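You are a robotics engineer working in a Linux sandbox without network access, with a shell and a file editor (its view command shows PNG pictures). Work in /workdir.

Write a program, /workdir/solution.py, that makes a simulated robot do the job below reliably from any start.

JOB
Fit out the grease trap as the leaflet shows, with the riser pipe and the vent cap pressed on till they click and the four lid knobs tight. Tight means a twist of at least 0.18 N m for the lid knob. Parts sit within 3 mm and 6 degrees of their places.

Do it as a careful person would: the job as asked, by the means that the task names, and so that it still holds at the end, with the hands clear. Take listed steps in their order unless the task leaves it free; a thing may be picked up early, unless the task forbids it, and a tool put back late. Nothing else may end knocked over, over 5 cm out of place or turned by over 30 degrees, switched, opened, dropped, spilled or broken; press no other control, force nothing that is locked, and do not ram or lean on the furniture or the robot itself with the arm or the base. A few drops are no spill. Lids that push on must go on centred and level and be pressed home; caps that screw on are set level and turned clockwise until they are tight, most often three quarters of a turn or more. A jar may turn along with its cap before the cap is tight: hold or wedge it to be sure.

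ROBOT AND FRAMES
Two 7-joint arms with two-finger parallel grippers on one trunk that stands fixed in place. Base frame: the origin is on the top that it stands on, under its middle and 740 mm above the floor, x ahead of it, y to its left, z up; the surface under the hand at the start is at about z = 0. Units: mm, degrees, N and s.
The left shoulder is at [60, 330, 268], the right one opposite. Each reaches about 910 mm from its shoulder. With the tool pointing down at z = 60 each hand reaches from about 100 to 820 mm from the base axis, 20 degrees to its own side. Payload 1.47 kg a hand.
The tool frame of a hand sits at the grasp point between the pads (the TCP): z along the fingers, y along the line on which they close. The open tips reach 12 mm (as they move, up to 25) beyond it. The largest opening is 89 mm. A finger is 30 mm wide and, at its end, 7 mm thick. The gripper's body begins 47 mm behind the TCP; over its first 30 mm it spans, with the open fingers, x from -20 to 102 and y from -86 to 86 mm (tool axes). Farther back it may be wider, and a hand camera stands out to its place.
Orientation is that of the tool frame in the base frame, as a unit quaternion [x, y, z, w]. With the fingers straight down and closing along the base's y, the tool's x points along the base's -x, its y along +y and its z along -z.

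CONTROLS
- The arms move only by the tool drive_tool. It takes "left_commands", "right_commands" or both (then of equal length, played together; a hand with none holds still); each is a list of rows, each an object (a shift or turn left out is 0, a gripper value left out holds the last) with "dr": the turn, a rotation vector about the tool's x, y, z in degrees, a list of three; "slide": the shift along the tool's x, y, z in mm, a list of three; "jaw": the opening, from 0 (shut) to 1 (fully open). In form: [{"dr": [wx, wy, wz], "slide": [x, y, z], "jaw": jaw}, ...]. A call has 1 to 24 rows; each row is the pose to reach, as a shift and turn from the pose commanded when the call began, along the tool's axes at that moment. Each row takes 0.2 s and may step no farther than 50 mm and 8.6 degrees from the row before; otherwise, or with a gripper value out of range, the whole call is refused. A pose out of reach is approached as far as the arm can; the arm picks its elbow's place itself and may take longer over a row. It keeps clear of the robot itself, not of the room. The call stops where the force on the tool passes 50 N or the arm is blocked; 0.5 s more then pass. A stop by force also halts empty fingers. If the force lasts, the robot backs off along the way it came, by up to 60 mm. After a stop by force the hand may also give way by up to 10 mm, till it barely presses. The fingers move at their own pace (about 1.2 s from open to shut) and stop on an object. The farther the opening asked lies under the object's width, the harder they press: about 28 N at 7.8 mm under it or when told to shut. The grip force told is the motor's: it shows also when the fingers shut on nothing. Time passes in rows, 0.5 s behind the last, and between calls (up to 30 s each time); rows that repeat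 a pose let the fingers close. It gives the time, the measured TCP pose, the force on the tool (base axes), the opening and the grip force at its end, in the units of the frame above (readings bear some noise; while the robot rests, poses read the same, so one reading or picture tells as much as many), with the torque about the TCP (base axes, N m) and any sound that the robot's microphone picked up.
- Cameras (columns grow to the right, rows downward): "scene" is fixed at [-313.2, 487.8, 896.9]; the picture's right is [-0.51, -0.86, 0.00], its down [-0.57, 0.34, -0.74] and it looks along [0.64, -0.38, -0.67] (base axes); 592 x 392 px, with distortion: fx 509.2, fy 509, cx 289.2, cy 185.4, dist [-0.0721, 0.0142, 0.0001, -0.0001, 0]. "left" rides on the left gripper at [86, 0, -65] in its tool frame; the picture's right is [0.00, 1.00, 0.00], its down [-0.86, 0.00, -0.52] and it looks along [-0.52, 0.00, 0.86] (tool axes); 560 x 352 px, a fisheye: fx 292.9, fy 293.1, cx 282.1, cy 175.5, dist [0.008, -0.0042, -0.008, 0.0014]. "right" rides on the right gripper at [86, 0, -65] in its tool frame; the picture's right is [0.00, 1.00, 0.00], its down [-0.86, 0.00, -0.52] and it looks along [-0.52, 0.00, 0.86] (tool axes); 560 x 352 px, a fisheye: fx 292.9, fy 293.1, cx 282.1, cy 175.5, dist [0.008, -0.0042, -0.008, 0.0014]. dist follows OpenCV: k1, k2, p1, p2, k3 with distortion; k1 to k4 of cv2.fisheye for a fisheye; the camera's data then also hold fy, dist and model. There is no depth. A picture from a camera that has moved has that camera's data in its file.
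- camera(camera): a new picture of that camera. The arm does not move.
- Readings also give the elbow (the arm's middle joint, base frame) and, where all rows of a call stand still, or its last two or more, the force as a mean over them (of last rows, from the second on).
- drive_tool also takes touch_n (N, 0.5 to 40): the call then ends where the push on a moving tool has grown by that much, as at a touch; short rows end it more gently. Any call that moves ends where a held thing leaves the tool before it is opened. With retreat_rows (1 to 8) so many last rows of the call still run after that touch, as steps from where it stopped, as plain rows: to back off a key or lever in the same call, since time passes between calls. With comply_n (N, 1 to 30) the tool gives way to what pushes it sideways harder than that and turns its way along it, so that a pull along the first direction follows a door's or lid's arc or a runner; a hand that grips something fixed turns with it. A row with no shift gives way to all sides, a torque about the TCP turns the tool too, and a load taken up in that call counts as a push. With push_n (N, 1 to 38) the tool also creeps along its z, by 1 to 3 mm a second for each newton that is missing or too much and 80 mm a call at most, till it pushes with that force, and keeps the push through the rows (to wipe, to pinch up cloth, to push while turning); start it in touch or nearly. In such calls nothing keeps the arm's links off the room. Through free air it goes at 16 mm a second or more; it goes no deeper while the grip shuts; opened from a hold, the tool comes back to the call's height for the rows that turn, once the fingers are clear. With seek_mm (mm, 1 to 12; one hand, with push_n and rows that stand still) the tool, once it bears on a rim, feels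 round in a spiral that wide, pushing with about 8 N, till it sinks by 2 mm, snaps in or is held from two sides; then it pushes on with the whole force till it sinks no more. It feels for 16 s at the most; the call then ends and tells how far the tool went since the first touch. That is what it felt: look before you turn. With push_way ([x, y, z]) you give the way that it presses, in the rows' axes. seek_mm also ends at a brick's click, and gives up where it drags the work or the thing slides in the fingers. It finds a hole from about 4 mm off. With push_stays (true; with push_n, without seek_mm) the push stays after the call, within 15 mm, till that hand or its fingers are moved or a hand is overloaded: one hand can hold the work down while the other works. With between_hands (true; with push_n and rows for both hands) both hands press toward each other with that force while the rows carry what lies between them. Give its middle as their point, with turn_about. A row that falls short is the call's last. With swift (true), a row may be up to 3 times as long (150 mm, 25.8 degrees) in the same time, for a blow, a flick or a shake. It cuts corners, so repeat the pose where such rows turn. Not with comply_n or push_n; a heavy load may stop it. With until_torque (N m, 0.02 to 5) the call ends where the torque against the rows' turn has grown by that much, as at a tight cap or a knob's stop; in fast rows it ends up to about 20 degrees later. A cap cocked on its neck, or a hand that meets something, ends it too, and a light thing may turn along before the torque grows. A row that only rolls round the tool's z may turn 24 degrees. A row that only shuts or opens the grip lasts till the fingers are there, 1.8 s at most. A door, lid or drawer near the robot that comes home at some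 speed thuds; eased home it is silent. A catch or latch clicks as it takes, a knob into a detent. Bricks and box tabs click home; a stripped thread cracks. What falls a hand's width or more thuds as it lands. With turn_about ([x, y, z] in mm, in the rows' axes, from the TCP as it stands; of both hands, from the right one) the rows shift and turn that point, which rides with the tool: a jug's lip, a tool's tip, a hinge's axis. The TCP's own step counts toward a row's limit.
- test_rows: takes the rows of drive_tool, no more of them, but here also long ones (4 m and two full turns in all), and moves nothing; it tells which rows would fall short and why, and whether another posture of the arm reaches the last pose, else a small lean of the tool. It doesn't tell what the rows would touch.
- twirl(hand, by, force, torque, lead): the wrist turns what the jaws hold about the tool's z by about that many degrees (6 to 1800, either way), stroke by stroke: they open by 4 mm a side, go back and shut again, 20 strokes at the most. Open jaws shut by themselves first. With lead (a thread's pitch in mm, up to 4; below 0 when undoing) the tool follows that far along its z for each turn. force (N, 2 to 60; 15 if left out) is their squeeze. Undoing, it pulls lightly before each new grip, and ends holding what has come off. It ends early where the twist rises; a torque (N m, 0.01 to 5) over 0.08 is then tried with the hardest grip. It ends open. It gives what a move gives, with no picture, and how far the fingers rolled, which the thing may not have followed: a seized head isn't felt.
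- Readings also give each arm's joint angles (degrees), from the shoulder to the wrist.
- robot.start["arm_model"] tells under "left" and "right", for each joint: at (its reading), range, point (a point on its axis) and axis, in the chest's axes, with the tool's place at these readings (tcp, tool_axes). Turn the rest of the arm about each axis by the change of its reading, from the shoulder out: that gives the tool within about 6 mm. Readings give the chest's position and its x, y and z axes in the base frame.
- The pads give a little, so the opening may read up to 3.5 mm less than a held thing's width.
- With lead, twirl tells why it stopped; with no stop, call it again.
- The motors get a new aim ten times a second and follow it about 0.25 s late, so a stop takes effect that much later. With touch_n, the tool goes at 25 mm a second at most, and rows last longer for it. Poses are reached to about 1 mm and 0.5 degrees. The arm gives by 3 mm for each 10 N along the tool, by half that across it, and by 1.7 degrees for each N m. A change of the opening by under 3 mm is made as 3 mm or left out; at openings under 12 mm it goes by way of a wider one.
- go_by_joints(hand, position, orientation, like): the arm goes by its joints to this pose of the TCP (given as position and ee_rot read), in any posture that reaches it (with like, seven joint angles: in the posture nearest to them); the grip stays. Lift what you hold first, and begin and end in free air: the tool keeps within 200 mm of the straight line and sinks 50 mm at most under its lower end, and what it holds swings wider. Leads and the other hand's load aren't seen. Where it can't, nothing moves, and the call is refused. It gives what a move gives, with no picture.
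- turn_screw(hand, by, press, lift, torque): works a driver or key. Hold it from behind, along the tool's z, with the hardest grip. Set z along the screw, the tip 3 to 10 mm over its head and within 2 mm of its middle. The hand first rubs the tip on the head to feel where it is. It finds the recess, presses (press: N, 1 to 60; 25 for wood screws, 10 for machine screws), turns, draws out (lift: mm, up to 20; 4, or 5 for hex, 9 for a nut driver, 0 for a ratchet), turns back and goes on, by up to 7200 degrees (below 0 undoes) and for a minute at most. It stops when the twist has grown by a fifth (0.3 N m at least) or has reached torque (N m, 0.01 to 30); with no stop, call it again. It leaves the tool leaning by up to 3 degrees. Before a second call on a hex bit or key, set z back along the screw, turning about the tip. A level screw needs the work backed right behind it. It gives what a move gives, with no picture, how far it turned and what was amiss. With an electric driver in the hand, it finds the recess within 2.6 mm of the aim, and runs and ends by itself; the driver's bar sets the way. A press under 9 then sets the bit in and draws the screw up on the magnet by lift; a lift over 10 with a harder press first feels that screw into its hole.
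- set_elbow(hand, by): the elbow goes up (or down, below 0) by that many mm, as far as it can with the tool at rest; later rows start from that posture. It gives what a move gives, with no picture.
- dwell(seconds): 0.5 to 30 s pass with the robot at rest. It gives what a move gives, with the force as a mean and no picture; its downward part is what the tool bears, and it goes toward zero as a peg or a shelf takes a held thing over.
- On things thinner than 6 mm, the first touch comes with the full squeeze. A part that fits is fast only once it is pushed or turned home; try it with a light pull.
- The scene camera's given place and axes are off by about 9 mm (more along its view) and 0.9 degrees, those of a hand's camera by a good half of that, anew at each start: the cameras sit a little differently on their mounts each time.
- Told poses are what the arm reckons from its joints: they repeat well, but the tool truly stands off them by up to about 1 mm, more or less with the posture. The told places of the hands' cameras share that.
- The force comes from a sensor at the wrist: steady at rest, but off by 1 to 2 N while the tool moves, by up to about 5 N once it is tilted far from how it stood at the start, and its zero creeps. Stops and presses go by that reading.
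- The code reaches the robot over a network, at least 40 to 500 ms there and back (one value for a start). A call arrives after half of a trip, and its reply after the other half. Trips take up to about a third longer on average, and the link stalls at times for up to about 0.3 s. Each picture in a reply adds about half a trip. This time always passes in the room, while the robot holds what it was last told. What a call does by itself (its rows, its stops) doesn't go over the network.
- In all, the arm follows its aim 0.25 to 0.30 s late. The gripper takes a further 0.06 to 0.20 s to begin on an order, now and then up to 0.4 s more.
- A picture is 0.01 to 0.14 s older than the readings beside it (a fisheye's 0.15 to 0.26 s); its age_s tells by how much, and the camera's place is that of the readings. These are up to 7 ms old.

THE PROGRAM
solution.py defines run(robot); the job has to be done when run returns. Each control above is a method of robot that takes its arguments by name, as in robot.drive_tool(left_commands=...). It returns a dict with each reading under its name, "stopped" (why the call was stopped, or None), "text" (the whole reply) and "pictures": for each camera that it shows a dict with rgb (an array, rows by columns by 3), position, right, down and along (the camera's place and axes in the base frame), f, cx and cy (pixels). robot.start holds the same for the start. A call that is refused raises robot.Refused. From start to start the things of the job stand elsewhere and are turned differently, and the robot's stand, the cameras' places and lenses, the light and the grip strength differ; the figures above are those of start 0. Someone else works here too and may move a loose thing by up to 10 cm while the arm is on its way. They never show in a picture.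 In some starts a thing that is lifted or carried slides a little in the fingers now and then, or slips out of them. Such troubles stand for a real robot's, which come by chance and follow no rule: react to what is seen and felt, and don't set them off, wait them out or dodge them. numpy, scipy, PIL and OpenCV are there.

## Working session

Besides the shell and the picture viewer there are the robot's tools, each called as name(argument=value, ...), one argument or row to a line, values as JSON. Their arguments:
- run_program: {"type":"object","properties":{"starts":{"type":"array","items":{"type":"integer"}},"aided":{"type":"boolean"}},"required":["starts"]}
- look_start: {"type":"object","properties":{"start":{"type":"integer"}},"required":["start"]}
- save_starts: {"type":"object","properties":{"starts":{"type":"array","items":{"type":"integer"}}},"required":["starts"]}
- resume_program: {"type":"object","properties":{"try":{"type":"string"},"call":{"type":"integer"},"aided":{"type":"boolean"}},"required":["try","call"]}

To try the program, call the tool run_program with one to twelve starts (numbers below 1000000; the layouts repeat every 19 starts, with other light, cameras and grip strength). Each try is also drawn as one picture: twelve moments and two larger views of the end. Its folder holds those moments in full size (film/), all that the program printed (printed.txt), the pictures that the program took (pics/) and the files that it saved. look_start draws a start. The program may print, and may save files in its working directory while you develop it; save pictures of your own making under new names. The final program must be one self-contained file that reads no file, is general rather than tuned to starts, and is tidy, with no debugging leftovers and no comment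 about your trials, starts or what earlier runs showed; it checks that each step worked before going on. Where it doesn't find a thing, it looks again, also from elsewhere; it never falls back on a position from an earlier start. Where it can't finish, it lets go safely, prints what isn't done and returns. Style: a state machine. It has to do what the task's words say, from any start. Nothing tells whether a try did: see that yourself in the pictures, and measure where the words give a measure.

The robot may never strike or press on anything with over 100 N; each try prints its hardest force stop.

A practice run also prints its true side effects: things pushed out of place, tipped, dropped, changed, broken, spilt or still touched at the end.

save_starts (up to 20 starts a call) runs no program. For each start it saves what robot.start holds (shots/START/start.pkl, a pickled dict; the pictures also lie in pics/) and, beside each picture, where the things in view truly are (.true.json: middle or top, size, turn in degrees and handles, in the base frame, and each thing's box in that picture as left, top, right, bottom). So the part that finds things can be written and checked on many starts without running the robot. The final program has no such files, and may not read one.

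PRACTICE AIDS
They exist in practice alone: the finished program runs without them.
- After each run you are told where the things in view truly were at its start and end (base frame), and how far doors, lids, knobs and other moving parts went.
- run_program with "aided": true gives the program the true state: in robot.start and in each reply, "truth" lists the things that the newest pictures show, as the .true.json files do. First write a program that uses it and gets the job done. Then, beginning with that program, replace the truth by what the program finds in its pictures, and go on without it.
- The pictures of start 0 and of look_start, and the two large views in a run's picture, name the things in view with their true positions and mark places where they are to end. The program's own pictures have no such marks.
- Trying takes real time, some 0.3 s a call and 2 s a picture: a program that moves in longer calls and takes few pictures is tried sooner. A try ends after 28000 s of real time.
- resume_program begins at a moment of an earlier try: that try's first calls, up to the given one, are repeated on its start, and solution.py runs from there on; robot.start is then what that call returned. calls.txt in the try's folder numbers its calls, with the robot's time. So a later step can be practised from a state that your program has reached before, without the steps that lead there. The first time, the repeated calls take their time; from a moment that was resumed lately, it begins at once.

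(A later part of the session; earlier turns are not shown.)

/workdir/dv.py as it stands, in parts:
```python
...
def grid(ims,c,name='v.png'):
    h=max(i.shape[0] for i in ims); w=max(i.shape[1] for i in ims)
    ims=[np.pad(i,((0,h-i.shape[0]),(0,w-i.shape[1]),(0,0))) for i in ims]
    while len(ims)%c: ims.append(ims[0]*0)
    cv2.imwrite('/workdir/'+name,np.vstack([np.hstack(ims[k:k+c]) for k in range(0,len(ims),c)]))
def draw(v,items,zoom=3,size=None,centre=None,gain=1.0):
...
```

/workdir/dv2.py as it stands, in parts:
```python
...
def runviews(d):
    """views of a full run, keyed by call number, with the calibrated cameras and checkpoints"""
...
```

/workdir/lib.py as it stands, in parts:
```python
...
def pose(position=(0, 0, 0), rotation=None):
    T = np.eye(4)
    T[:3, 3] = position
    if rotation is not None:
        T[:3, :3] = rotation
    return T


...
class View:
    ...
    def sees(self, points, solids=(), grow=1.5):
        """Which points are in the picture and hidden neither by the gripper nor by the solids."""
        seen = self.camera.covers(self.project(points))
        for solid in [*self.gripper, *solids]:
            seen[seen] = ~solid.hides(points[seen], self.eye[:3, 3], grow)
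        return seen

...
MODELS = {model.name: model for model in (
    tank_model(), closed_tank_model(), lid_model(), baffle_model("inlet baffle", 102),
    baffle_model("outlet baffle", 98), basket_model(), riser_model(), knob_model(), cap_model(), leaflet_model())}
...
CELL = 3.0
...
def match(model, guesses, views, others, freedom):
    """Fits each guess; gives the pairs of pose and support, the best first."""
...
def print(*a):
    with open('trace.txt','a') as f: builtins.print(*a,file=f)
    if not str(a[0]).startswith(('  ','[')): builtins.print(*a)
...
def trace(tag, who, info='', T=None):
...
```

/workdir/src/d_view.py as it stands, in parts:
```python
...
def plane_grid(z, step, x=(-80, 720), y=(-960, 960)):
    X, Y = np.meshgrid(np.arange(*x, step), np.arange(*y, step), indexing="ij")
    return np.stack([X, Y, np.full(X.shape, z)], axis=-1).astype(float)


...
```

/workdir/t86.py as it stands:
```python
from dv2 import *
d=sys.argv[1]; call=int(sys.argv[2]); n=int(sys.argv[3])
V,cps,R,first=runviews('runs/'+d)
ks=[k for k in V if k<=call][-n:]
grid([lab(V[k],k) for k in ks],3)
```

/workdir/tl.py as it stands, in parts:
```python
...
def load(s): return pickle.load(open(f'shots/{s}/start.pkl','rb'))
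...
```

run_program(
  starts=[184,185,186,187,188,189,190,191,192,193,194,195],
)

```text
start 184: the program ran to its end; ended at 1540 s after 559 calls; force stops 0; side effects: none; picture: runs/049_start184/film.png
truly, at the start (base frame, mm): grease trap tank middle [295.0, 131.0, 67.0], turned 175.0 degrees; inlet baffle middle [396.0, 545.0, 59.0], turned -78.0 degrees; outlet baffle middle [407.0, 496.0, 57.0], turned -78.0 degrees; strainer basket middle [410.0, 367.0, 59.0], turned 108.0 degrees; trap lid middle [320.0, -156.0, 38.0], turned 14.0 degrees; riser pipe middle [340.0, 655.0, 19.0], turned 132.0 degrees; lid knob middle [78.0, 542.0, 10.0], turned 56.0 degrees; lid knob middle [72.0, 246.0, 10.0], turned 23.0 degrees; lid knob middle [279.0, 508.0, 18.0], turned -23.0 degrees; lid knob middle [309.0, 337.0, 18.0], turned -103.0 degrees; vent cap middle [303.0, 389.0, 18.0], turned -85.0 degrees; leaflet middle [603.0, 140.0, 133.0], turned -90.0 degrees; trap lid board middle [320.0, -156.0, 9.0], turned -76.0 degrees
truly, at the end (base frame, mm): grease trap tank middle [295.0, 131.0, 67.0], turned 174.0 degrees; trap lid middle [295.0, 130.0, 138.0], turned 174.0 degrees; lid knob middle [403.0, 206.0, 131.0], turned 44.0 degrees; lid knob middle [204.0, 225.0, 131.0], turned -16.0 degrees; lid knob middle [187.0, 56.0, 131.0], turned -91.0 degrees; lid knob middle [386.0, 36.0, 131.0], turned -56.0 degrees; vent cap middle [205.0, 139.0, 134.0], turned -30.0 degrees
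truly, parts that move: green trial tile slides from 0 (shut) to 4 (open) mm: 0 at the start, 0 to 0 on the way, 0 at the end; tile snapper lever turns from 0 (shut) to 55 (open) degrees: -0 at the start, -0 to -0 on the way, -0 at the end; cream trial tile slides from 0 (shut) to 4 (open) mm: 0 at the start, 0 to 0 on the way, 0 at the end
The grease trap is fitted out.

start 185: the program ran to its end; ended at 1580 s after 553 calls; force stops 0; side effects: none; picture: runs/049_start185/film.png
truly, at the start (base frame, mm): grease trap tank middle [335.0, -10.0, 67.0], turned -90.0 degrees; inlet baffle middle [394.0, 398.0, 59.0], turned -79.0 degrees; outlet baffle middle [404.0, 349.0, 57.0], turned -79.0 degrees; strainer basket middle [475.0, 283.0, 59.0], turned -88.0 degrees; trap lid middle [296.0, -374.0, 38.0], turned -171.0 degrees; riser pipe middle [305.0, 207.0, 27.0], turned -88.0 degrees; lid knob middle [455.0, 526.0, 10.0], turned -25.0 degrees; lid knob middle [251.0, 182.0, 18.0], turned 99.0 degrees; lid knob middle [157.0, 468.0, 10.0], turned 97.0 degrees; lid knob middle [250.0, 389.0, 18.0], turned -177.0 degrees; vent cap middle [287.0, 295.0, 18.0], turned -156.0 degrees; leaflet middle [612.0, -10.0, 133.0], turned -88.0 degrees; trap parts board middle [351.0, 304.0, 17.0], turned -79.0 degrees
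truly, at the end (base frame, mm): grease trap tank middle [335.0, -10.0, 67.0], turned -90.0 degrees; trap lid middle [335.0, -10.0, 138.0], turned -90.0 degrees; lid knob middle [250.0, 90.0, 131.0], turned -124.0 degrees; lid knob middle [420.0, -110.0, 131.0], turned -172.0 degrees; lid knob middle [250.0, -110.0, 131.0], turned -154.0 degrees; vent cap middle [336.0, -100.0, 134.0], turned 159.0 degrees
truly, parts that move: tile snapper lever turns from 0 (shut) to 55 (open) degrees: -0 at the start, -0 to -0 on the way, -0 at the end; green trial tile slides from 0 (shut) to 4 (open) mm: 0 at the start, 0 to 0 on the way, 0 at the end; snapper wheel stem slides from 0 (shut) to 4 (open) mm: -0 at the start, -0 to -0 on the way, -0 at the end; snapper scoring wheel turns from 0 (shut) to 360 (open) degrees: 0 at the start, 0 to 0 on the way, 0 at the end; snapper scoring carriage slides from 0 (shut) to 270 (open) mm: -0 at the start, -0 to -0 on the way, -0 at the end; cream trial tile slides from 0 (shut) to 4 (open) mm: 0 at the start, 0 to 0 on the way, 0 at the end
The grease trap is fitted out.

start 186: the program ran to its end; ended at 1702 s after 585 calls; force stops 0; side effects: none; picture: runs/049_start186/film.png
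truly, at the start (base frame, mm): grease trap tank middle [335.0, -160.0, 67.0], turned -90.0 degrees; inlet baffle middle [397.0, 245.0, 59.0], turned -78.0 degrees; outlet baffle middle [407.0, 196.0, 57.0], turned -78.0 degrees; strainer basket middle [430.0, 109.0, 59.0], turned -78.0 degrees; trap lid middle [313.0, -496.0, 38.0], turned -4.0 degrees; riser pipe middle [316.0, 23.0, 27.0], turned -163.0 degrees; lid knob middle [336.0, 364.0, 10.0], turned -114.0 degrees; lid knob middle [194.0, 216.0, 18.0], turned 143.0 degrees; lid knob middle [42.0, 199.0, 10.0], turned 56.0 degrees; lid knob middle [283.0, 356.0, 10.0], turned -131.0 degrees; vent cap middle [297.0, 147.0, 18.0], turned -78.0 degrees; leaflet middle [605.0, -172.0, 133.0], turned -91.0 degrees; trap parts board middle [355.0, 150.0, 17.0], turned -78.0 degrees
truly, at the end (base frame, mm): grease trap tank middle [335.0, -160.0, 67.0], turned -90.0 degrees; trap lid middle [335.0, -160.0, 138.0], turned -90.0 degrees; lid knob middle [250.0, -260.0, 131.0], turned -20.0 degrees; lid knob middle [420.0, -260.0, 131.0], turned 22.0 degrees; lid knob middle [250.0, -60.0, 131.0], turned -103.0 degrees; lid knob middle [420.0, -60.0, 131.0], turned 115.0 degrees; vent cap middle [335.0, -251.0, 135.0], turned -108.0 degrees
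truly, parts that move: tile snapper lever turns from 0 (shut) to 55 (open) degrees: -0 at the start, -0 to -0 on the way, -0 at the end; snapper scoring wheel turns from 0 (shut) to 360 (open) degrees: -0 at the start, -0 to -0 on the way, -0 at the end
Setback in PICK: the knob is no longer where it was
The grease trap is fitted out.

start 187: the program ran to its end; ended at 2146 s after 682 calls; force stops 0; side effects: none; picture: runs/049_start187/film.png
truly, at the start (base frame, mm): grease trap tank middle [285.0, -210.0, 67.0], turned -90.0 degrees; inlet baffle middle [346.0, 195.0, 59.0], turned -78.0 degrees; outlet baffle middle [357.0, 146.0, 57.0], turned -78.0 degrees; strainer basket middle [380.0, 59.0, 59.0], turned -78.0 degrees; trap lid middle [235.0, -556.0, 38.0], turned -166.0 degrees; riser pipe middle [217.0, 277.0, 19.0], turned -43.0 degrees; lid knob middle [359.0, 297.0, 10.0], turned -157.0 degrees; lid knob middle [94.0, 236.0, 10.0], turned 111.0 degrees; lid knob middle [262.0, -28.0, 18.0], turned -132.0 degrees; lid knob middle [135.0, -68.0, 10.0], turned 12.0 degrees; vent cap middle [273.0, 73.0, 18.0], turned -160.0 degrees; leaflet middle [553.0, -210.0, 133.0], turned -90.0 degrees; trap lid board middle [265.0, -541.0, 9.0], turned -80.0 degrees; trap parts board middle [305.0, 100.0, 17.0], turned -78.0 degrees; snapper wheel stem middle [878.0, -325.0, 169.0], slid to -0.0 (shut 0.0, open 4.0)
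truly, at the end (base frame, mm): grease trap tank middle [285.0, -210.0, 67.0], turned -90.0 degrees; trap lid middle [286.0, -211.0, 138.0], turned -90.0 degrees; lid knob middle [200.0, -310.0, 131.0], turned -13.0 degrees; lid knob middle [370.0, -110.0, 131.0], turned 24.0 degrees; lid knob middle [370.0, -310.0, 131.0], turned -118.0 degrees; lid knob middle [200.0, -110.0, 131.0], turned 95.0 degrees; vent cap middle [286.0, -301.0, 134.0], turned 171.0 degrees; orange work t-shirt middle [262.0, -818.0, 44.0], its own corners (two of the hem, then the upper outer ends) [[270.0, -912.0, 3.0], [244.0, -808.0, 2.0], [391.0, -899.0, 12.0], [203.0, -887.0, 1.0]], the middle of its top edge [294.0, -708.0, 5.0], 12% lying open
truly, parts that move: snapper wheel stem slides from 0 (shut) to 4 (open) mm: -0 at the start, -0 to -0 on the way, -0 at the end; tile snapper lever turns from 0 (shut) to 55 (open) degrees: -0 at the start, -0 to -0 on the way, -0 at the end; brown flat box right side turns from 90 (shut) to 0 (open) degrees: 0 at the start, 0 to 0 on the way, 0 at the end; snapper scoring carriage slides from 0 (shut) to 270 (open) mm: 0 at the start, 0 to 0 on the way, 0 at the end; snapper scoring wheel turns from 0 (shut) to 360 (open) degrees: 0 at the start, 0 to 0 on the way, 0 at the end; green trial tile slides from 0 (shut) to 4 (open) mm: 0 at the start, 0 to 0 on the way, 0 at the end
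Setback in PICK: the fingers did not get the knob properly
Setback in PLAN: no hand can take the knob as it lies
A view was left out: there is no clear way for the left hand
The grease trap is fitted out.

start 188: the program ran to its end; ended at 1478 s after 552 calls; force stops 0; side effects: none; picture: runs/049_start188/film.png
truly, at the start (base frame, mm): grease trap tank middle [287.0, -54.0, 67.0], turned -8.0 degrees; inlet baffle middle [397.0, 345.0, 59.0], turned -78.0 degrees; outlet baffle middle [407.0, 296.0, 57.0], turned -78.0 degrees; strainer basket middle [431.0, 209.0, 59.0], turned -78.0 degrees; trap lid middle [369.0, -355.0, 38.0], turned -173.0 degrees; riser pipe middle [501.0, 451.0, 19.0], turned -158.0 degrees; lid knob middle [336.0, 164.0, 18.0], turned -19.0 degrees; lid knob middle [261.0, 356.0, 18.0], turned 72.0 degrees; lid knob middle [121.0, 116.0, 10.0], turned -26.0 degrees; lid knob middle [258.0, 303.0, 18.0], turned -70.0 degrees; vent cap middle [297.0, 247.0, 18.0], turned -78.0 degrees; leaflet middle [603.0, -60.0, 133.0], turned -90.0 degrees; trap parts board middle [356.0, 250.0, 17.0], turned -78.0 degrees; trap lid board middle [328.0, -335.0, 9.0], turned -85.0 degrees
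truly, at the end (base frame, mm): grease trap tank middle [286.0, -54.0, 67.0], turned -8.0 degrees; trap lid middle [287.0, -54.0, 138.0], turned -8.0 degrees; lid knob middle [176.0, -125.0, 131.0], turned -104.0 degrees; lid knob middle [199.0, 44.0, 131.0], turned 20.0 degrees; lid knob middle [374.0, -151.0, 131.0], turned -38.0 degrees; lid knob middle [397.0, 17.0, 131.0], turned 163.0 degrees; vent cap middle [376.0, -66.0, 134.0], turned -100.0 degrees
truly, parts that move: tile snapper lever turns from 0 (shut) to 55 (open) degrees: -0 at the start, -0 to -0 on the way, -0 at the end
The grease trap is fitted out.

start 189: the program ran to its end; ended at 1525 s after 548 calls; force stops 0; side effects: none; picture: runs/049_start189/film.png
truly, at the start (base frame, mm): grease trap tank middle [335.0, -160.0, 67.0], turned -90.0 degrees; inlet baffle middle [396.0, 245.0, 59.0], turned -78.0 degrees; outlet baffle middle [407.0, 196.0, 57.0], turned -78.0 degrees; strainer basket middle [430.0, 109.0, 59.0], turned -78.0 degrees; trap lid middle [345.0, -491.0, 38.0], turned 109.0 degrees; riser pipe middle [249.0, 52.0, 27.0], turned 151.0 degrees; lid knob middle [126.0, -2.0, 10.0], turned -157.0 degrees; lid knob middle [271.0, 196.0, 18.0], turned -34.0 degrees; lid knob middle [429.0, 378.0, 10.0], turned -48.0 degrees; lid knob middle [243.0, 250.0, 18.0], turned 100.0 degrees; vent cap middle [321.0, 106.0, 18.0], turned 126.0 degrees; trap parts board middle [355.0, 150.0, 17.0], turned -78.0 degrees; leaflet middle [603.0, -160.0, 133.0], turned -90.0 degrees; trap lid board middle [330.0, -480.0, 9.0], turned -81.0 degrees
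truly, at the end (base frame, mm): grease trap tank middle [335.0, -160.0, 67.0], turned -90.0 degrees; trap lid middle [335.0, -161.0, 138.0], turned -90.0 degrees; lid knob middle [420.0, -260.0, 131.0], turned -15.0 degrees; lid knob middle [420.0, -60.0, 131.0], turned -96.0 degrees; lid knob middle [250.0, -260.0, 131.0], turned -159.0 degrees; lid knob middle [250.0, -60.0, 131.0], turned 27.0 degrees; vent cap middle [335.0, -251.0, 134.0], turned 158.0 degrees
truly, parts that move: snapper scoring carriage slides from 0 (shut) to 270 (open) mm: -0 at the start, -0 to -0 on the way, -0 at the end
The grease trap is fitted out.

start 190: the program ran to its end; ended at 1600 s after 591 calls; force stops 0; side effects: none; picture: runs/049_start190/film.png
truly, at the start (base frame, mm): grease trap tank middle [335.0, -60.0, 67.0], turned -90.0 degrees; inlet baffle middle [396.0, 345.0, 59.0], turned -78.0 degrees; outlet baffle middle [407.0, 296.0, 57.0], turned -78.0 degrees; strainer basket middle [430.0, 209.0, 59.0], turned -78.0 degrees; trap lid middle [319.0, -395.0, 38.0], turned -131.0 degrees; riser pipe middle [317.0, 165.0, 34.0], turned -78.0 degrees; lid knob middle [512.0, 418.0, 10.0], turned 38.0 degrees; lid knob middle [236.0, 443.0, 10.0], turned -21.0 degrees; lid knob middle [199.0, 313.0, 18.0], turned -61.0 degrees; lid knob middle [467.0, 81.0, 10.0], turned 60.0 degrees; vent cap middle [305.0, 222.0, 18.0], turned 53.0 degrees; leaflet middle [603.0, -60.0, 133.0], turned -90.0 degrees; trap parts board middle [355.0, 250.0, 17.0], turned -78.0 degrees
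truly, at the end (base frame, mm): grease trap tank middle [335.0, -60.0, 67.0], turned -90.0 degrees; trap lid middle [335.0, -61.0, 138.0], turned -90.0 degrees; lid knob middle [420.0, -160.0, 131.0], turned -13.0 degrees; lid knob middle [420.0, 40.0, 131.0], turned -173.0 degrees; lid knob middle [250.0, 40.0, 131.0], turned 122.0 degrees; vent cap middle [335.0, -151.0, 134.0], turned 24.0 degrees
truly, parts that move: tile snapper lever turns from 0 (shut) to 55 (open) degrees: -0 at the start, -0 to -0 on the way, -0 at the end; green trial tile slides from 0 (shut) to 4 (open) mm: 0 at the start, 0 to 0 on the way, 0 at the end; snapper wheel stem slides from 0 (shut) to 4 (open) mm: -0 at the start, -0 to -0 on the way, -0 at the end; snapper scoring wheel turns from 0 (shut) to 360 (open) degrees: 0 at the start, 0 to 0 on the way, 0 at the end; snapper scoring carriage slides from 0 (shut) to 270 (open) mm: 0 at the start, 0 to 0 on the way, 0 at the end
The grease trap is fitted out.

start 191: the program ran to its end; ended at 1567 s after 548 calls; force stops 0; side effects: none; picture: runs/049_start191/film.png
truly, at the start (base frame, mm): grease trap tank middle [335.0, 240.0, 67.0], turned -90.0 degrees; inlet baffle middle [397.0, 645.0, 59.0], turned -78.0 degrees; outlet baffle middle [407.0, 596.0, 57.0], turned -78.0 degrees; strainer basket middle [431.0, 509.0, 59.0], turned -78.0 degrees; trap lid middle [286.0, -107.0, 38.0], turned -24.0 degrees; riser pipe middle [257.0, 762.0, 19.0], turned 91.0 degrees; lid knob middle [36.0, 551.0, 10.0], turned 61.0 degrees; lid knob middle [154.0, 724.0, 10.0], turned 64.0 degrees; lid knob middle [274.0, 499.0, 18.0], turned -71.0 degrees; lid knob middle [287.0, 701.0, 10.0], turned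 -167.0 degrees; vent cap middle [281.0, 570.0, 18.0], turned -93.0 degrees; trap lid board middle [344.0, -72.0, 9.0], turned -85.0 degrees; leaflet middle [613.0, 207.0, 133.0], turned -91.0 degrees
truly, at the end (base frame, mm): grease trap tank middle [335.0, 240.0, 67.0], turned -90.0 degrees; trap lid middle [334.0, 239.0, 138.0], turned -90.0 degrees; lid knob middle [420.0, 140.0, 131.0], turned 30.0 degrees; lid knob middle [420.0, 340.0, 131.0], turned -31.0 degrees; lid knob middle [250.0, 140.0, 131.0], turned -95.0 degrees; lid knob middle [250.0, 340.0, 131.0], turned -130.0 degrees; vent cap middle [334.0, 149.0, 134.0], turned 176.0 degrees
truly, parts that move: cream trial tile slides from 0 (shut) to 4 (open) mm: 0 at the start, 0 to 0 on the way, 0 at the end; green trial tile slides from 0 (shut) to 4 (open) mm: 0 at the start, 0 to 0 on the way, 0 at the end
Setback in VERIFY: the basket is not seen to sit right
The grease trap is fitted out.

start 192: the program ran to its end; ended at 1782 s after 587 calls; force stops 0; side effects: none; picture: runs/049_start192/film.png
truly, at the start (base frame, mm): grease trap tank middle [285.0, -210.0, 67.0], turned -90.0 degrees; inlet baffle middle [347.0, 195.0, 59.0], turned -78.0 degrees; outlet baffle middle [357.0, 146.0, 57.0], turned -78.0 degrees; strainer basket middle [380.0, 59.0, 59.0], turned -78.0 degrees; trap lid middle [262.0, -589.0, 38.0], turned -3.0 degrees; riser pipe middle [137.0, -68.0, 19.0], turned -81.0 degrees; lid knob middle [298.0, 23.0, 18.0], turned -172.0 degrees; lid knob middle [174.0, 112.0, 18.0], turned 48.0 degrees; lid knob middle [166.0, 270.0, 10.0], turned 96.0 degrees; lid knob middle [45.0, 228.0, 10.0], turned -79.0 degrees; vent cap middle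 [271.0, 81.0, 18.0], turned 56.0 degrees; trap parts board middle [305.0, 100.0, 17.0], turned -78.0 degrees; leaflet middle [557.0, -232.0, 133.0], turned -89.0 degrees
truly, at the end (base frame, mm): grease trap tank middle [285.0, -210.0, 67.0], turned -90.0 degrees; trap lid middle [284.0, -210.0, 138.0], turned -90.0 degrees; lid knob middle [200.0, -310.0, 131.0], turned 104.0 degrees; lid knob middle [199.0, -110.0, 131.0], turned -108.0 degrees; lid knob middle [370.0, -310.0, 131.0], turned -21.0 degrees; lid knob middle [369.0, -110.0, 131.0], turned -147.0 degrees; vent cap middle [285.0, -300.0, 134.0], turned 27.0 degrees; orange work t-shirt middle [262.0, -818.0, 44.0], its own corners (two of the hem, then the upper outer ends) [[270.0, -912.0, 3.0], [244.0, -808.0, 2.0], [391.0, -899.0, 12.0], [202.0, -887.0, 1.0]], the middle of its top edge [294.0, -708.0, 5.0], 12% lying open
The grease trap is fitted out.

start 193: the program ran to its end; ended at 1860 s after 596 calls; force stops 0; side effects: none; picture: runs/049_start193/film.png
truly, at the start (base frame, mm): grease trap tank middle [335.0, -160.0, 67.0], turned -90.0 degrees; inlet baffle middle [396.0, 245.0, 59.0], turned -78.0 degrees; outlet baffle middle [407.0, 196.0, 57.0], turned -78.0 degrees; strainer basket middle [212.0, 300.0, 55.0], turned 61.0 degrees; trap lid middle [308.0, -507.0, 38.0], turned 87.0 degrees; riser pipe middle [478.0, 150.0, 27.0], turned -122.0 degrees; lid knob middle [322.0, 375.0, 10.0], turned 112.0 degrees; lid knob middle [233.0, 181.0, 18.0], turned 117.0 degrees; lid knob middle [457.0, 76.0, 18.0], turned 52.0 degrees; lid knob middle [338.0, 22.0, 18.0], turned -6.0 degrees; vent cap middle [304.0, 102.0, 18.0], turned -31.0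 degrees; trap parts board middle [355.0, 150.0, 17.0], turned -78.0 degrees; leaflet middle [607.0, -167.0, 133.0], turned -91.0 degrees; trap lid board middle [324.0, -494.0, 9.0], turned -87.0 degrees
truly, at the end (base frame, mm): grease trap tank middle [335.0, -160.0, 67.0], turned -90.0 degrees; trap lid middle [335.0, -159.0, 138.0], turned -90.0 degrees; lid knob middle [420.0, -60.0, 131.0], turned 86.0 degrees; lid knob middle [250.0, -60.0, 131.0], turned 95.0 degrees; lid knob middle [420.0, -260.0, 131.0], turned 28.0 degrees; lid knob middle [250.0, -260.0, 131.0], turned -52.0 degrees; vent cap middle [335.0, -249.0, 134.0], turned -59.0 degrees
truly, parts that move: tile snapper lever turns from 0 (shut) to 55 (open) degrees: -0 at the start, -0 to -0 on the way, -0 at the end; green trial tile slides from 0 (shut) to 4 (open) mm: 0 at the start, 0 to 0 on the way, 0 at the end; snapper scoring carriage slides from 0 (shut) to 270 (open) mm: -0 at the start, -0 to -0 on the way, -0 at the end; snapper wheel stem slides from 0 (shut) to 4 (open) mm: -0 at the start, -0 to -0 on the way, -0 at the end; snapper scoring wheel turns from 0 (shut) to 360 (open) degrees: -0 at the start, -0 to -0 on the way, -0 at the end
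Setback in PICK: the knob is no longer where it was
The grease trap is fitted out.

start 194: the program ran to its end; ended at 1697 s after 603 calls; force stops 0; side effects: none; picture: runs/049_start194/film.png
truly, at the start (base frame, mm): grease trap tank middle [285.0, -210.0, 67.0], turned -90.0 degrees; inlet baffle middle [347.0, 195.0, 59.0], turned -78.0 degrees; outlet baffle middle [357.0, 146.0, 57.0], turned -78.0 degrees; strainer basket middle [380.0, 59.0, 59.0], turned -78.0 degrees; trap lid middle [275.0, -533.0, 38.0], turned -132.0 degrees; riser pipe middle [418.0, -74.0, 19.0], turned -4.0 degrees; lid knob middle [210.0, -37.0, 18.0], turned -16.0 degrees; lid knob middle [75.0, 228.0, 10.0], turned 94.0 degrees; lid knob middle [233.0, 279.0, 10.0], turned -134.0 degrees; lid knob middle [36.0, -116.0, 10.0], turned -44.0 degrees; vent cap middle [242.0, 93.0, 18.0], turned -84.0 degrees; leaflet middle [560.0, -213.0, 133.0], turned -90.0 degrees; trap parts board middle [305.0, 100.0, 17.0], turned -78.0 degrees
truly, at the end (base frame, mm): grease trap tank middle [285.0, -210.0, 67.0], turned -90.0 degrees; trap lid middle [285.0, -211.0, 138.0], turned -90.0 degrees; lid knob middle [199.0, -310.0, 131.0], turned -77.0 degrees; lid knob middle [370.0, -110.0, 131.0], turned -15.0 degrees; lid knob middle [369.0, -310.0, 131.0], turned 114.0 degrees; lid knob middle [200.0, -110.0, 131.0], turned -103.0 degrees; vent cap middle [285.0, -301.0, 134.0], turned -173.0 degrees; orange work t-shirt middle [262.0, -818.0, 44.0], its own corners (two of the hem, then the upper outer ends) [[270.0, -912.0, 3.0], [244.0, -808.0, 2.0], [391.0, -899.0, 12.0], [202.0, -887.0, 1.0]], the middle of its top edge [294.0, -708.0,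 5.0], 12% lying open
truly, parts that move: tile snapper lever turns from 0 (shut) to 55 (open) degrees: -0 at the start, -0 to -0 on the way, -0 at the end
The grease trap is fitted out.

start 195: the program ran to its end; ended at 1833 s after 576 calls; force stops 0; side effects: none; picture: runs/049_start195/film.png
truly, at the start (base frame, mm): grease trap tank middle [285.0, -210.0, 67.0], turned -90.0 degrees; inlet baffle middle [346.0, 195.0, 59.0], turned -78.0 degrees; outlet baffle middle [357.0, 146.0, 57.0], turned -78.0 degrees; strainer basket middle [380.0, 59.0, 59.0], turned -78.0 degrees; trap lid middle [219.0, -584.0, 37.0], turned 1.0 degrees; riser pipe middle [114.0, 180.0, 23.0], turned 55.0 degrees; lid knob middle [179.0, 60.0, 18.0], turned 82.0 degrees; lid knob middle [214.0, 205.0, 18.0], turned 18.0 degrees; lid knob middle [18.0, -96.0, 10.0], turned 42.0 degrees; lid knob middle [182.0, 300.0, 10.0], turned 166.0 degrees; vent cap middle [247.0, 97.0, 18.0], turned -78.0 degrees; trap lid board middle [286.0, -540.0, 9.0], turned -82.0 degrees; trap parts board middle [305.0, 100.0, 17.0], turned -78.0 degrees; leaflet middle [553.0, -210.0, 133.0], turned -90.0 degrees
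truly, at the end (base frame, mm): grease trap tank middle [285.0, -210.0, 67.0], turned -90.0 degrees; trap lid middle [285.0, -211.0, 138.0], turned -90.0 degrees; lid knob middle [200.0, -310.0, 131.0], turned 4.0 degrees; lid knob middle [199.0, -110.0, 131.0], turned -142.0 degrees; lid knob middle [369.0, -110.0, 131.0], turned -141.0 degrees; lid knob middle [370.0, -310.0, 131.0], turned 41.0 degrees; vent cap middle [285.0, -301.0, 134.0], turned -168.0 degrees; orange work t-shirt middle [262.0, -818.0, 44.0], its own corners (two of the hem, then the upper outer ends) [[270.0, -912.0, 3.0], [244.0, -808.0, 2.0], [391.0, -899.0, 12.0], [203.0, -887.0, 1.0]], the middle of its top edge [294.0, -708.0, 5.0], 12% lying open
truly, parts that move: tile snapper lever turns from 0 (shut) to 55 (open) degrees: -0 at the start, -0 to -0 on the way, -0 at the end; snapper scoring carriage slides from 0 (shut) to 270 (open) mm: 0 at the start, 0 to 0 on the way, 0 at the end
A view was left out: there is no clear way for the left hand
The grease trap is fitted out.
```

```bash
cd /workdir; grep -n -B8 -A8 "not seen" runs/049_start191/trace.txt | cut -c1-190; for s in 186 193; do grep -n -B5 -A4 "Setback" runs/049_start$s/trace.txt | cut -c1-160; done; echo; grep -n -B6 -A42 "did not get" runs/049_start187/trace.txt | cut -c1-160 | grep -v refit
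```

```text
105-   216 refit tank (0.56, 1.0, 1.2) at [333.5 240.8  67. ] t0.0
106-   220 load basket [(0.63, [-0.0, 0.1, 0.0, 0.0, -0.0, -0.1]), (0.64, [-0.1, 0.2, -0.3, 0.2, -0.3, -0.3])] at [334.4 327.1 180.5] t0.0
107-   220 refit tank (0.54, 1.0, 0.5) at [333.8 240.9  67. ] t0.0
108-   222 inserted left ((-1.5), array([ 0. ,  0.5, -0.1])) 
109-[225 t475 cpu75] VERIFY basket
110-   231 refit tank (0.5, 0.75, 2.4) at [333.1 239.2  67. ] t0.0
111-   231 refit basket (0.51, 0.71, 10.1) at [335.2 322.7  68.5] t2.9
112-   231 verify basket (array([ 1.56, -2.53,  6.71]), 2.9, 0.0) 
113:Setback in VERIFY: the basket is not seen to sit right
114-[231 t483 cpu75] RECOVER basket
115-[231 t483 cpu75] VERIFY basket
116-   240 refit tank (0.48, 0.68, 2.4) at [334.3 239.4  67. ] t0.0
117-   240 refit basket (0.65, 0.8, 3.0) at [335.7 327.1  60.7] t0.2
118-   240 verify basket (array([ 1.39,  1.77, -1.09]), 0.2, 0.0) 
119-[240 t501 cpu76] CHOOSE basket
120-[240 t501 cpu76] LOCATE lid
121-   246 inspect lid [(0.66, 0.71), ((0.45), 0.75)] at [ 285.6 -105.8   37.5] t0.0
216-   456 inspect knob [(0.55, 0.77), (0.02, 0.08), (0.36, 0.77)] at [337.5 363.8  10. ] t0.0
217-[456 t1329 cpu103] PLAN knob
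218-   plan knob left lean 0 w 27 cost 5.8 (3.7 2.2) op 46 38 seat+0 [ 250. -260.  125.] tilt 0
219-[456 t1329 cpu106] PICK knob
220-   461 refit knob (0.02, 0.0, 0.5) at [337.1 364.   10. ] t0.0
221:Setback in PICK: the knob is no longer where it was
222-[461 t1344 cpu106] RECOVER knob
223-[462 t1348 cpu106] LOCATE knob
224-   472 inspect knob [(0.5, 0.78), (0.0, 0.01), (0.0, 0.0), (0.0, 0.0), ((0.18), 0.55), ((0.16), 0.34), ((0.13), 0.31), ((0.12), 0.27)] at [251.6 409.1  10. 
225-   478 inspect knob [(0.41, 0.75), (0.39, 0.75)] at [251.1 408.8  10. ] t0.0
170-   358 inspect knob [(0.46, 0.72), (0.3, 0.72)] at [232.7 181.6  18. ] t0.0
171-[358 t971 cpu108] PLAN knob
172-   plan knob right lean 0 w 27 cost 6.1 (1.8 3.8) op 46 38 seat+0 [250. -59. 125.] tilt 0
173-[358 t971 cpu112] PICK knob
174-   367 refit knob (0.01, 0.0, 1.6) at [233.5 180.2  18. ] t0.0
175:Setback in PICK: the knob is no longer where it was
176-[367 t1000 cpu112] RECOVER knob
177-[368 t1003 cpu112] LOCATE knob
178-   378 inspect knob [(0.42, 0.72), (0.03, 0.11), (0.0, 0.0), (0.0, 0.0), (0.0, 0.0), (0.02, 0.05), (0.02, 0.07), (0.0, 0.0), (0.0, 0.0), ((0.14), 0.13), ((0
179-   378 refit cap (0.79, 0.99, 0.1) at [303.8 102.3  17.3] t0.0

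188-   399 inspect knob [(0.18, 0.6), (0.18, 0.54), (0.06, 0.18)] at [693.7 -73.3  13.5] t90.0
189-[399 t1203 cpu92] PLAN knob
190-   plan knob left lean 90 w 20 cost 13.1 (1.8 1.1) op 39 31 spot [554.  72.  14.] tilt 89
191-[399 t1203 cpu103] PICK knob
193-   407 gripped left 0.0 
194:Setback in PICK: the fingers did not get the knob properly
195-[410 t1239 cpu103] RECOVER knob
196-[410 t1239 cpu103] LOCATE knob
197-   424 inspect knob [(0.22, 0.61), (0.2, 0.5), (0.03, 0.14), (0.0, 0.0), (0.0, 0.0), (0.0, 0.0), (0.0, 0.0), ((0.0), -0.15), ((0.0), -0.15), ((0.0), -0.15),
198-   427 inspect knob [(0.02, 0.16)] at [ 711.  -174.    13.5] t90.0
199-   430 inspect knob [(0.16, 0.49), (0.16, 0.43), (0.0, 0.1)] at [ 682.4 -315.6   13.5] t90.0
200-[430 t1286 cpu109] PLAN knob
201-Setback in PLAN: no hand can take the knob as it lies
202-[430 t1286 cpu112] RECOVER knob
203-[430 t1286 cpu112] LOCATE knob
204-   436 inspect knob [(0.1, 0.34), (0.02, 0.25), (0.04, 0.08), (0.03, 0.06), (0.0, 0.0), (0.0, 0.0), ((0.05), 0.34), ((0.09), 0.28), ((0.14), 0.27), ((0.02),
205-   498 inspect knob [(0.34, 0.7), (0.12, 0.34), (0.29, 0.7), (0.11, 0.33), (0.01, 0.4), (0.0, 0.0), (0.01, 0.33), ((0.13), 0.11), ((0.13), 0.1), ((0.11), 0.
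207-   504 inspect knob [(0.38, 0.72), (0.19, 0.54), (0.33, 0.72)] at [261.8 -28.5  18. ] t0.0
208-[504 t1450 cpu129] PLAN knob
209-   plan knob left lean 15 w 27 cost 7.1 (3.0 2.6) op 46 38 seat+0 [ 369. -310.  125.] tilt 0
210-[504 t1450 cpu132] PICK knob
212-   512 gripped left 28.1 
213-[514 t1484 cpu132] INSERT knob
214-   517 load knob [(0.67, [-0.1, 0.4, -0.8, 0.0, 0.0, 0.0]), (0.7, [0.1, 0.4, -0.8, 0.0, 0.9, 0.0])] at [ 369.2 -310.2  195.5] t0.2
216-   521 load knob [(0.62, [0.1, 0.0, -0.2, 0.0, -0.0, 0.0]), (0.66, [-0.8, 0.0, 1.2, 0.0, 1.8, 0.0])] at [ 370.1 -311.4  156.3] t0.2
218-   523 inserted left ((13.0), array([-1.1, -0.1, -0.4])) 
219-   525 load knob [(0.59, [0.1, -0.0, -0.2, -0.0, 0.0, -0.0]), (0.67, [-0.2, 0.0, 0.7, 0.0, 2.9, -0.0])] at [ 369.6 -311.1  144.2] t0.3
221-   528 inserted left ((12.7), array([-1.6,  0.6, -0.7])) 
222-   529 sought left ((5.0), array([-1.2, -1.4, -0.3])) 
223-[532 t1519 cpu132] SCREW knob
227-   546 twirl right (True, (0.9), (114.2)) []
228-   548 twirl right [True, True] []
229-[551 t1688 cpu134] VERIFY knob
232-   557 verify knob (array([-1.2 ,  0.22,  0.83]), 2.7, 0.0) 
233-[557 t1705 cpu134] CHOOSE knob
234-[557 t1705 cpu134] LOCATE knob
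235-   564 inspect knob [(0.55, 0.83), (0.06, 0.16), (0.38, 0.83)] at [358.7 297.5  10. ] t0.0
236-[564 t1724 cpu135] PLAN knob
```

```bash
cd /workdir; grep -h " verify " runs/049*/trace.txt | python3 -c "
import sys,re,collections,numpy as np
D=collections.defaultdict(list)
for l in sys.stdin:
    m=re.match(r'\s*\d+ verify (.*?) \(array\(\[(.*?)\]\), (.*?), (.*?)\)',l)
    D[m[1]].append([float(x) for x in m[2].split(',')]+[float(m[3]),float(m[4])])
np.set_printoptions(precision=1,suppress=True)
for k,v in D.items(): v=np.array(v); print(k,len(v),'min',v.min(0),'max',v.max(0))
"; grep -h "twirl" runs/049*/trace.txt | awk '{\$1="";print}' 2>/dev/null | head -0; grep -h "twirl" runs/049*/trace.txt | grep -v "(True" | awk '{print $4,$5}' | sort | uniq -c; grep -h " press " runs/049*/trace.txt | grep True | awk '{print $4}' | sort | uniq -c; grep -c "eased\|sought" runs/049*/trace.txt
```

```text
riser 12 min [-0.4 -0.7 -0.2  0.1  0. ] max [0.6 0.5 1.6 1.2 0. ]
inlet baffle 12 min [-0.8 -0.5 -1.   0.1  0. ] max [1.  0.8 1.2 1.2 0. ]
outlet baffle 12 min [-0.8 -1.1 -1.1  0.1  0. ] max [0.5 0.6 1.1 1.1 0. ]
basket 13 min [-1.1 -2.5 -1.4  0.2  0. ] max [2.1 1.9 6.7 2.9 0. ]
lid 12 min [-1.1 -1.2 -0.2  0.   4. ] max [1.2 0.6 1.2 0.3 4. ]
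knob 48 min [-1.5 -1.3 -0.3  0.1  0. ] max [1.9 1.4 1.6 5.4 0. ]
cap 12 min [-0.5 -0.7 -0.9  0.2  0. ] max [0.4 0.8 1.5 1.7 0. ]
      6 [False, True]
      1 [True, False]
     41 [True, True]
      3 (14,
     17 (24,
      4 (32,
runs/049_start184/trace.txt:3
runs/049_start185/trace.txt:3
runs/049_start186/trace.txt:2
runs/049_start187/trace.txt:2
runs/049_start188/trace.txt:3
runs/049_start189/trace.txt:3
runs/049_start190/trace.txt:3
runs/049_start191/trace.txt:3
runs/049_start192/trace.txt:3
runs/049_start193/trace.txt:2
runs/049_start194/trace.txt:3
runs/049_start195/trace.txt:4
```

```bash
cd /workdir; grep -n "stock" runs/049_start187/trace.txt | cut -c1-160; sed -n 180,193p runs/049_start187/trace.txt | cut -c1-200; python3 t86.py 049_start187 407 6;  cp v.png v2.png; cat > t90.py <<'E'
from dv2 import *
V,cps,R,first=runviews('runs/049_start187')
ks=sorted(V)[:16]; ims=[]
for p in ([262,-28,18],[693,-73,13]):
  for k in ks:
    v=V[k]
    if v.sees(np.array([p],float))[0]: ims.append(draw(v,[(MODELS['knob'],pose(np.array(p)-(0,0,10)))],4,50)); cv2.putText(ims[-1],str(k),(4,16),0,0.55,(0,255,255),2)
grid(ims,8)
E
python3 t90.py
```

```text
2:   53 stock tank (0.53, 0.63) at [ 285.  -209.4   67. ] t0.0
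4:   53 stock lid (0.55, 0.63) at [ 236.  -555.8   37.5] t0.0
6:   53 stock leaflet (0.23, 0.48) at [ 553.6 -209.1  131.7] t0.0
7:   53 stock inlet baffle (0.45, 0.6) at [346.  195.1  59. ] t0.0
8:   53 stock outlet baffle (0.52, 0.64) at [356.4 146.8  57. ] t0.0
9:   53 stock basket (0.42, 0.67) at [379.8  59.9  58.5] t0.0
10:   53 stock riser (0.42, 0.53) at [216.9 277.3  19.3] t90.0
12:   53 stock knob (0.5, 0.69) at [ 94.3 236.8  10. ] t0.0
13:   53 stock knob (0.47, 0.76) at [134.2 -68.   10. ] t0.0
14:   53 stock knob (0.38, 0.71) at [690.2 -13.1  13.5] t90.0
15:   53 stock knob (0.34, 0.76) at [358.4 296.9  10. ] t0.0
16:   53 stock cap (0.71, 0.84) at [273.1  74.   17.2] t0.0
   384 twirl left (True, (1.8), (-12.5)) []
   386 twirl left [True, True] []
[389 t1186 cpu91] VERIFY knob
   395 refit closed tank (0.54, 0.98, 1.6) at [ 284.  -210.4   67. ] t0.0
   395 refit knob (0.6, 0.86, 1.7) at [ 199.  -109.5  131.7] t2.6
   395 verify knob (array([0.19, 1.04, 0.72]), 2.6, 0.0) 
[395 t1196 cpu91] CHOOSE knob
[395 t1196 cpu91] LOCATE knob
   399 inspect knob [(0.18, 0.6), (0.18, 0.54), (0.06, 0.18)] at [693.7 -73.3  13.5] t90.0
[399 t1203 cpu92] PLAN knob
   plan knob left lean 90 w 20 cost 13.1 (1.8 1.1) op 39 31 spot [554.  72.  14.] tilt 89
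[399 t1203 cpu103] PICK knob
   404 refit knob (0.33, 0.6, 3.3) at [699.   21.9  13.5] t90.0
   407 gripped left 0.0 
```

View /workdir/v2.png

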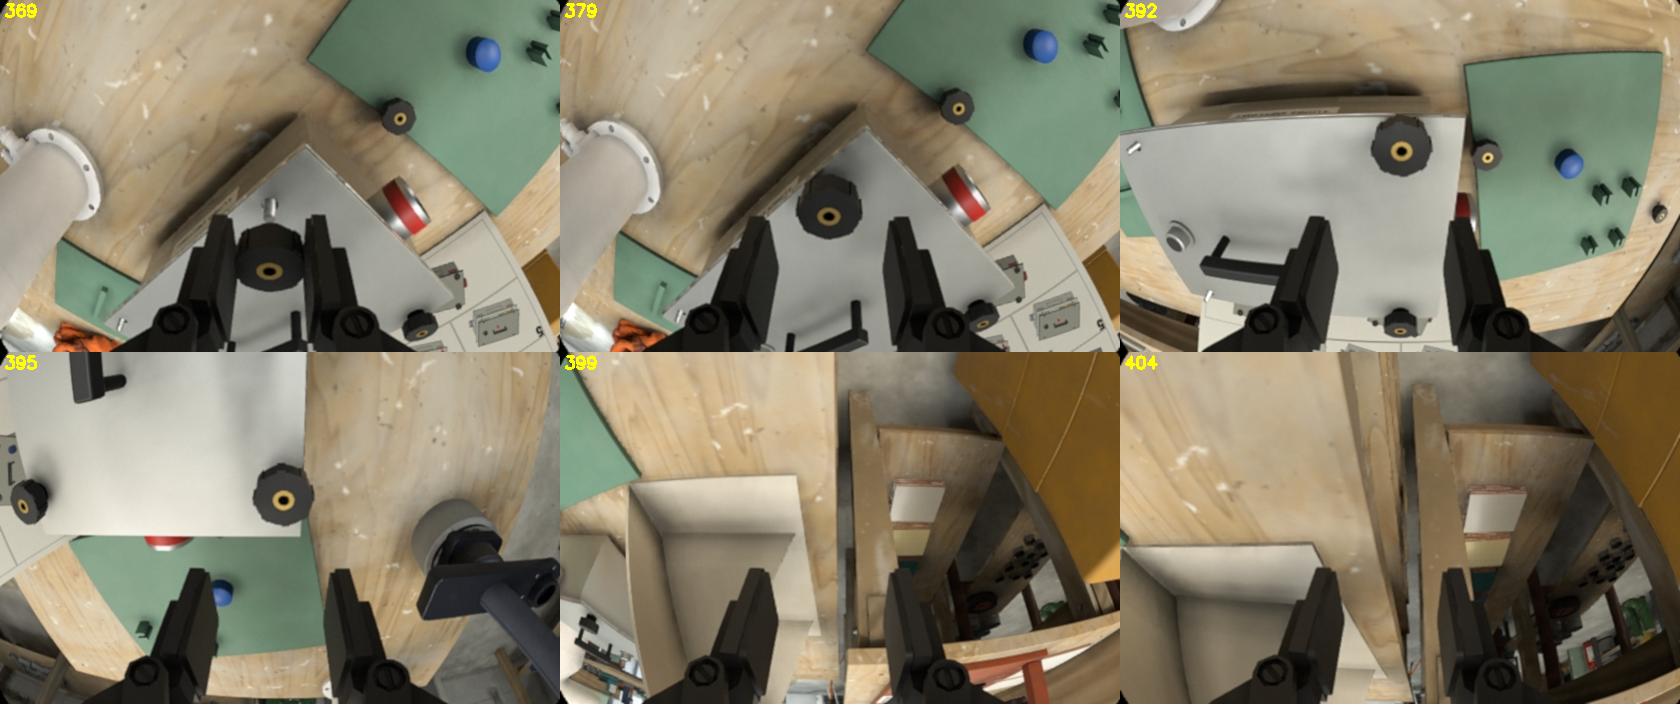

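View /workdir/v.png

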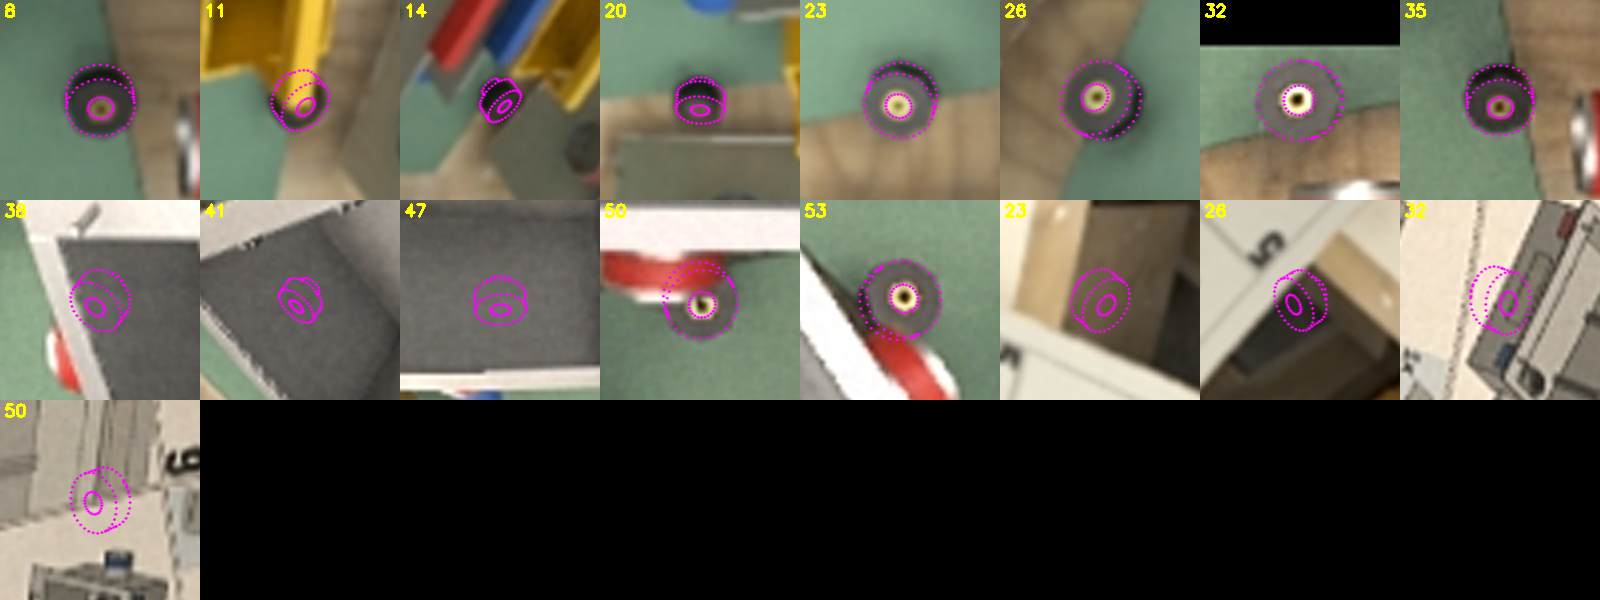

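```bash
cd /workdir; cat > t91.py <<'E'
from dv2 import *
import glob
for d in sorted(glob.glob('runs/049*'))+sorted(glob.glob('runs/042*')):
    cps={k:pickle.loads(v) for k,v in pickle.load(open(d+'/cps.pkl','rb')).items()}; c=cps[sorted(cps)[1]]
    cells=plane_grid(0,CELL)[c['scene']['table']][:,:2]
    ks=[l.split('stock knob')[1].split(')')[0]+')'+l.split(']')[1].strip()[:3] for l in open(d+'/trace.txt') if 'stock knob' in l]
    print(d[5:],int(d.split('start')[1])%19,cells.min(0),cells.max(0),'leaflet',c['things'][2]['pose'][0,3].round(),*ks)
E
python3 t91.py; grep -n "def plane_grid" -A8 src/*.py; grep -n '"black"\|"dark"' src/d_view.py
```

```text
049_start184 13 [ -65. -600.] [718. 741.] leaflet 508.0  (0.42, 0.6)t0.  (0.39, 0.63)t0.  (0.3, 0.63)t0.  (0.25, 0.49)t90
049_start185 14 [ -68. -753.] [718. 594.] leaflet 517.0  (0.41, 0.69)t0.  (0.35, 0.65)t12  (0.29, 0.59)t0.  (0.27, 0.69)t0.
049_start186 15 [ -65. -900.] [718. 444.] leaflet 510.0  (0.52, 0.68)t0.  (0.43, 0.75)t0.  (0.41, 0.77)t0.  (0.38, 0.78)t0.
049_start187 16 [ -80. -951.] [718. 411.] leaflet 457.0  (0.5, 0.69)t0.  (0.47, 0.76)t0.  (0.38, 0.71)t90  (0.34, 0.76)t0.
049_start188 17 [ -68. -804.] [718. 540.] leaflet 509.0  (0.56, 0.82)t0.  (0.48, 0.84)t0.  (0.43, 0.83)t0.  (0.35, 0.69)t0.
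049_start189 18 [ -65. -900.] [718. 444.] leaflet 508.0  (0.41, 0.7)t0.  (0.35, 0.62)t0.  (0.34, 0.64)t0.  (0.31, 0.75)t0.
049_start190 0 [ -65. -807.] [718. 543.] leaflet 508.0  (0.48, 0.79)t0.  (0.46, 0.81)t0.  (0.37, 0.81)t0.  (0.36, 0.75)t0.
049_start191 1 [ -65. -501.] [718. 840.] leaflet 517.0  (0.47, 0.64)t0.  (0.36, 0.54)t55  (0.32, 0.63)t0.  (0.3, 0.67)t0.
049_start192 2 [ -80. -951.] [718. 408.] leaflet 462.0  (0.46, 0.61)t0.  (0.4, 0.67)t0.  (0.36, 0.7)t0.  (0.27, 0.59)t0.
049_start193 3 [ -65. -903.] [718. 444.] leaflet 512.0  (0.42, 0.8)t0.  (0.39, 0.72)t0.  (0.32, 0.71)t0.  (0.3, 0.73)t0.
049_start194 4 [ -80. -954.] [718. 408.] leaflet 466.0  (0.53, 0.73)t0.  (0.45, 0.64)t0.  (0.43, 0.77)t0.  (0.37, 0.73)t0.
049_start195 5 [ -80. -951.] [718. 408.] leaflet 457.0  (0.5, 0.68)t0.  (0.48, 0.79)t0.  (0.42, 0.74)t0.  (0.39, 0.69)t0.
042_start115 1 [ -62. -504.] [718. 840.] leaflet 520.0  (0.51, 0.73)t0.  (0.37, 0.54)t90  (0.36, 0.7)t0.  (0.34, 0.63)t0.
042_start116 2 [ -80. -951.] [718. 408.] leaflet 461.0  (0.56, 0.73)t0.  (0.46, 0.78)t0.  (0.4, 0.74)t0.  (0.31, 0.63)t0.
042_start117 3 [ -65. -903.] [718. 444.] leaflet 512.0  (0.34, 0.63)t0.  (0.32, 0.69)t0.  (0.27, 0.64)t0.  (0.23, 0.64)t0.
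042_start118 4 [ -80. -951.] [718. 408.] leaflet 464.0  (0.57, 0.75)t0.  (0.49, 0.83)t0.  (0.39, 0.77)t0.  (0.38, 0.55)t90
042_start119 5 [ -80. -954.] [718. 408.] leaflet 458.0  (0.51, 0.69)t0.  (0.44, 0.7)t0.  (0.37, 0.67)t0.  (0.36, 0.69)t0.
042_start122 8 [ -65. -903.] [718. 444.] leaflet 517.0  (0.53, 0.7)t0.  (0.4, 0.73)t0.  (0.34, 0.79)t0.  (0.32, 0.78)t0.
042_start123 9 [ -65. -903.] [718. 444.] leaflet 512.0  (0.45, 0.76)t0.  (0.39, 0.81)t0.  (0.39, 0.74)t0.  (0.26, 0.6)t0.
042_start125 11 [ -65. -951.] [718. 402.] leaflet 507.0  (0.47, 0.7)t0.  (0.43, 0.74)t0.  (0.32, 0.76)t0.  (0.31, 0.69)t0.
042_start126 12 [ -65. -801.] [718. 540.] leaflet 507.0  (0.43, 0.76)t0.  (0.38, 0.77)t0.  (0.37, 0.77)t0.  (0.35, 0.8)t0.
042_start128 14 [ -65. -753.] [718. 591.] leaflet 517.0  (0.37, 0.64)t0.  (0.35, 0.65)t0.  (0.33, 0.68)t0.  (0.3, 0.61)t0.
042_start129 15 [ -65. -903.] [718. 444.] leaflet 511.0  (0.49, 0.64)t0.  (0.41, 0.72)t0.  (0.39, 0.73)t0.  (0.34, 0.71)t0.
042_start130 16 [ -80. -954.] [718. 408.] leaflet 457.0  (0.55, 0.78)t0.  (0.46, 0.79)t0.  (0.43, 0.82)t0.  (0.32, 0.72)t0.
src/d_view.py:109:def plane_grid(z, step, x=(-80, 720), y=(-960, 960)):
src/d_view.py-110-    X, Y = np.meshgrid(np.arange(*x, step), np.arange(*y, step), indexing="ij")
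src/d_view.py-111-    return np.stack([X, Y, np.full(X.shape, z)], axis=-1).astype(float)
src/d_view.py-112-
src/d_view.py-113-
src/d_view.py-114-def search_edges(view, tones, edges, reach):
src/d_view.py-115-    """Looks across each predicted edge for the nearest strong one.
src/d_view.py-116-
src/d_view.py-117-    Gives the pixels found, the normals, and a strength from 0 to 1."""
103:            "dark": lambda: ramp(cv2.blur(level, (41, 41)) - level, 0.15, 0.5),
104:            "black": lambda: plain * ramp(yellow, 0.6, 0.4) * np.maximum(
```

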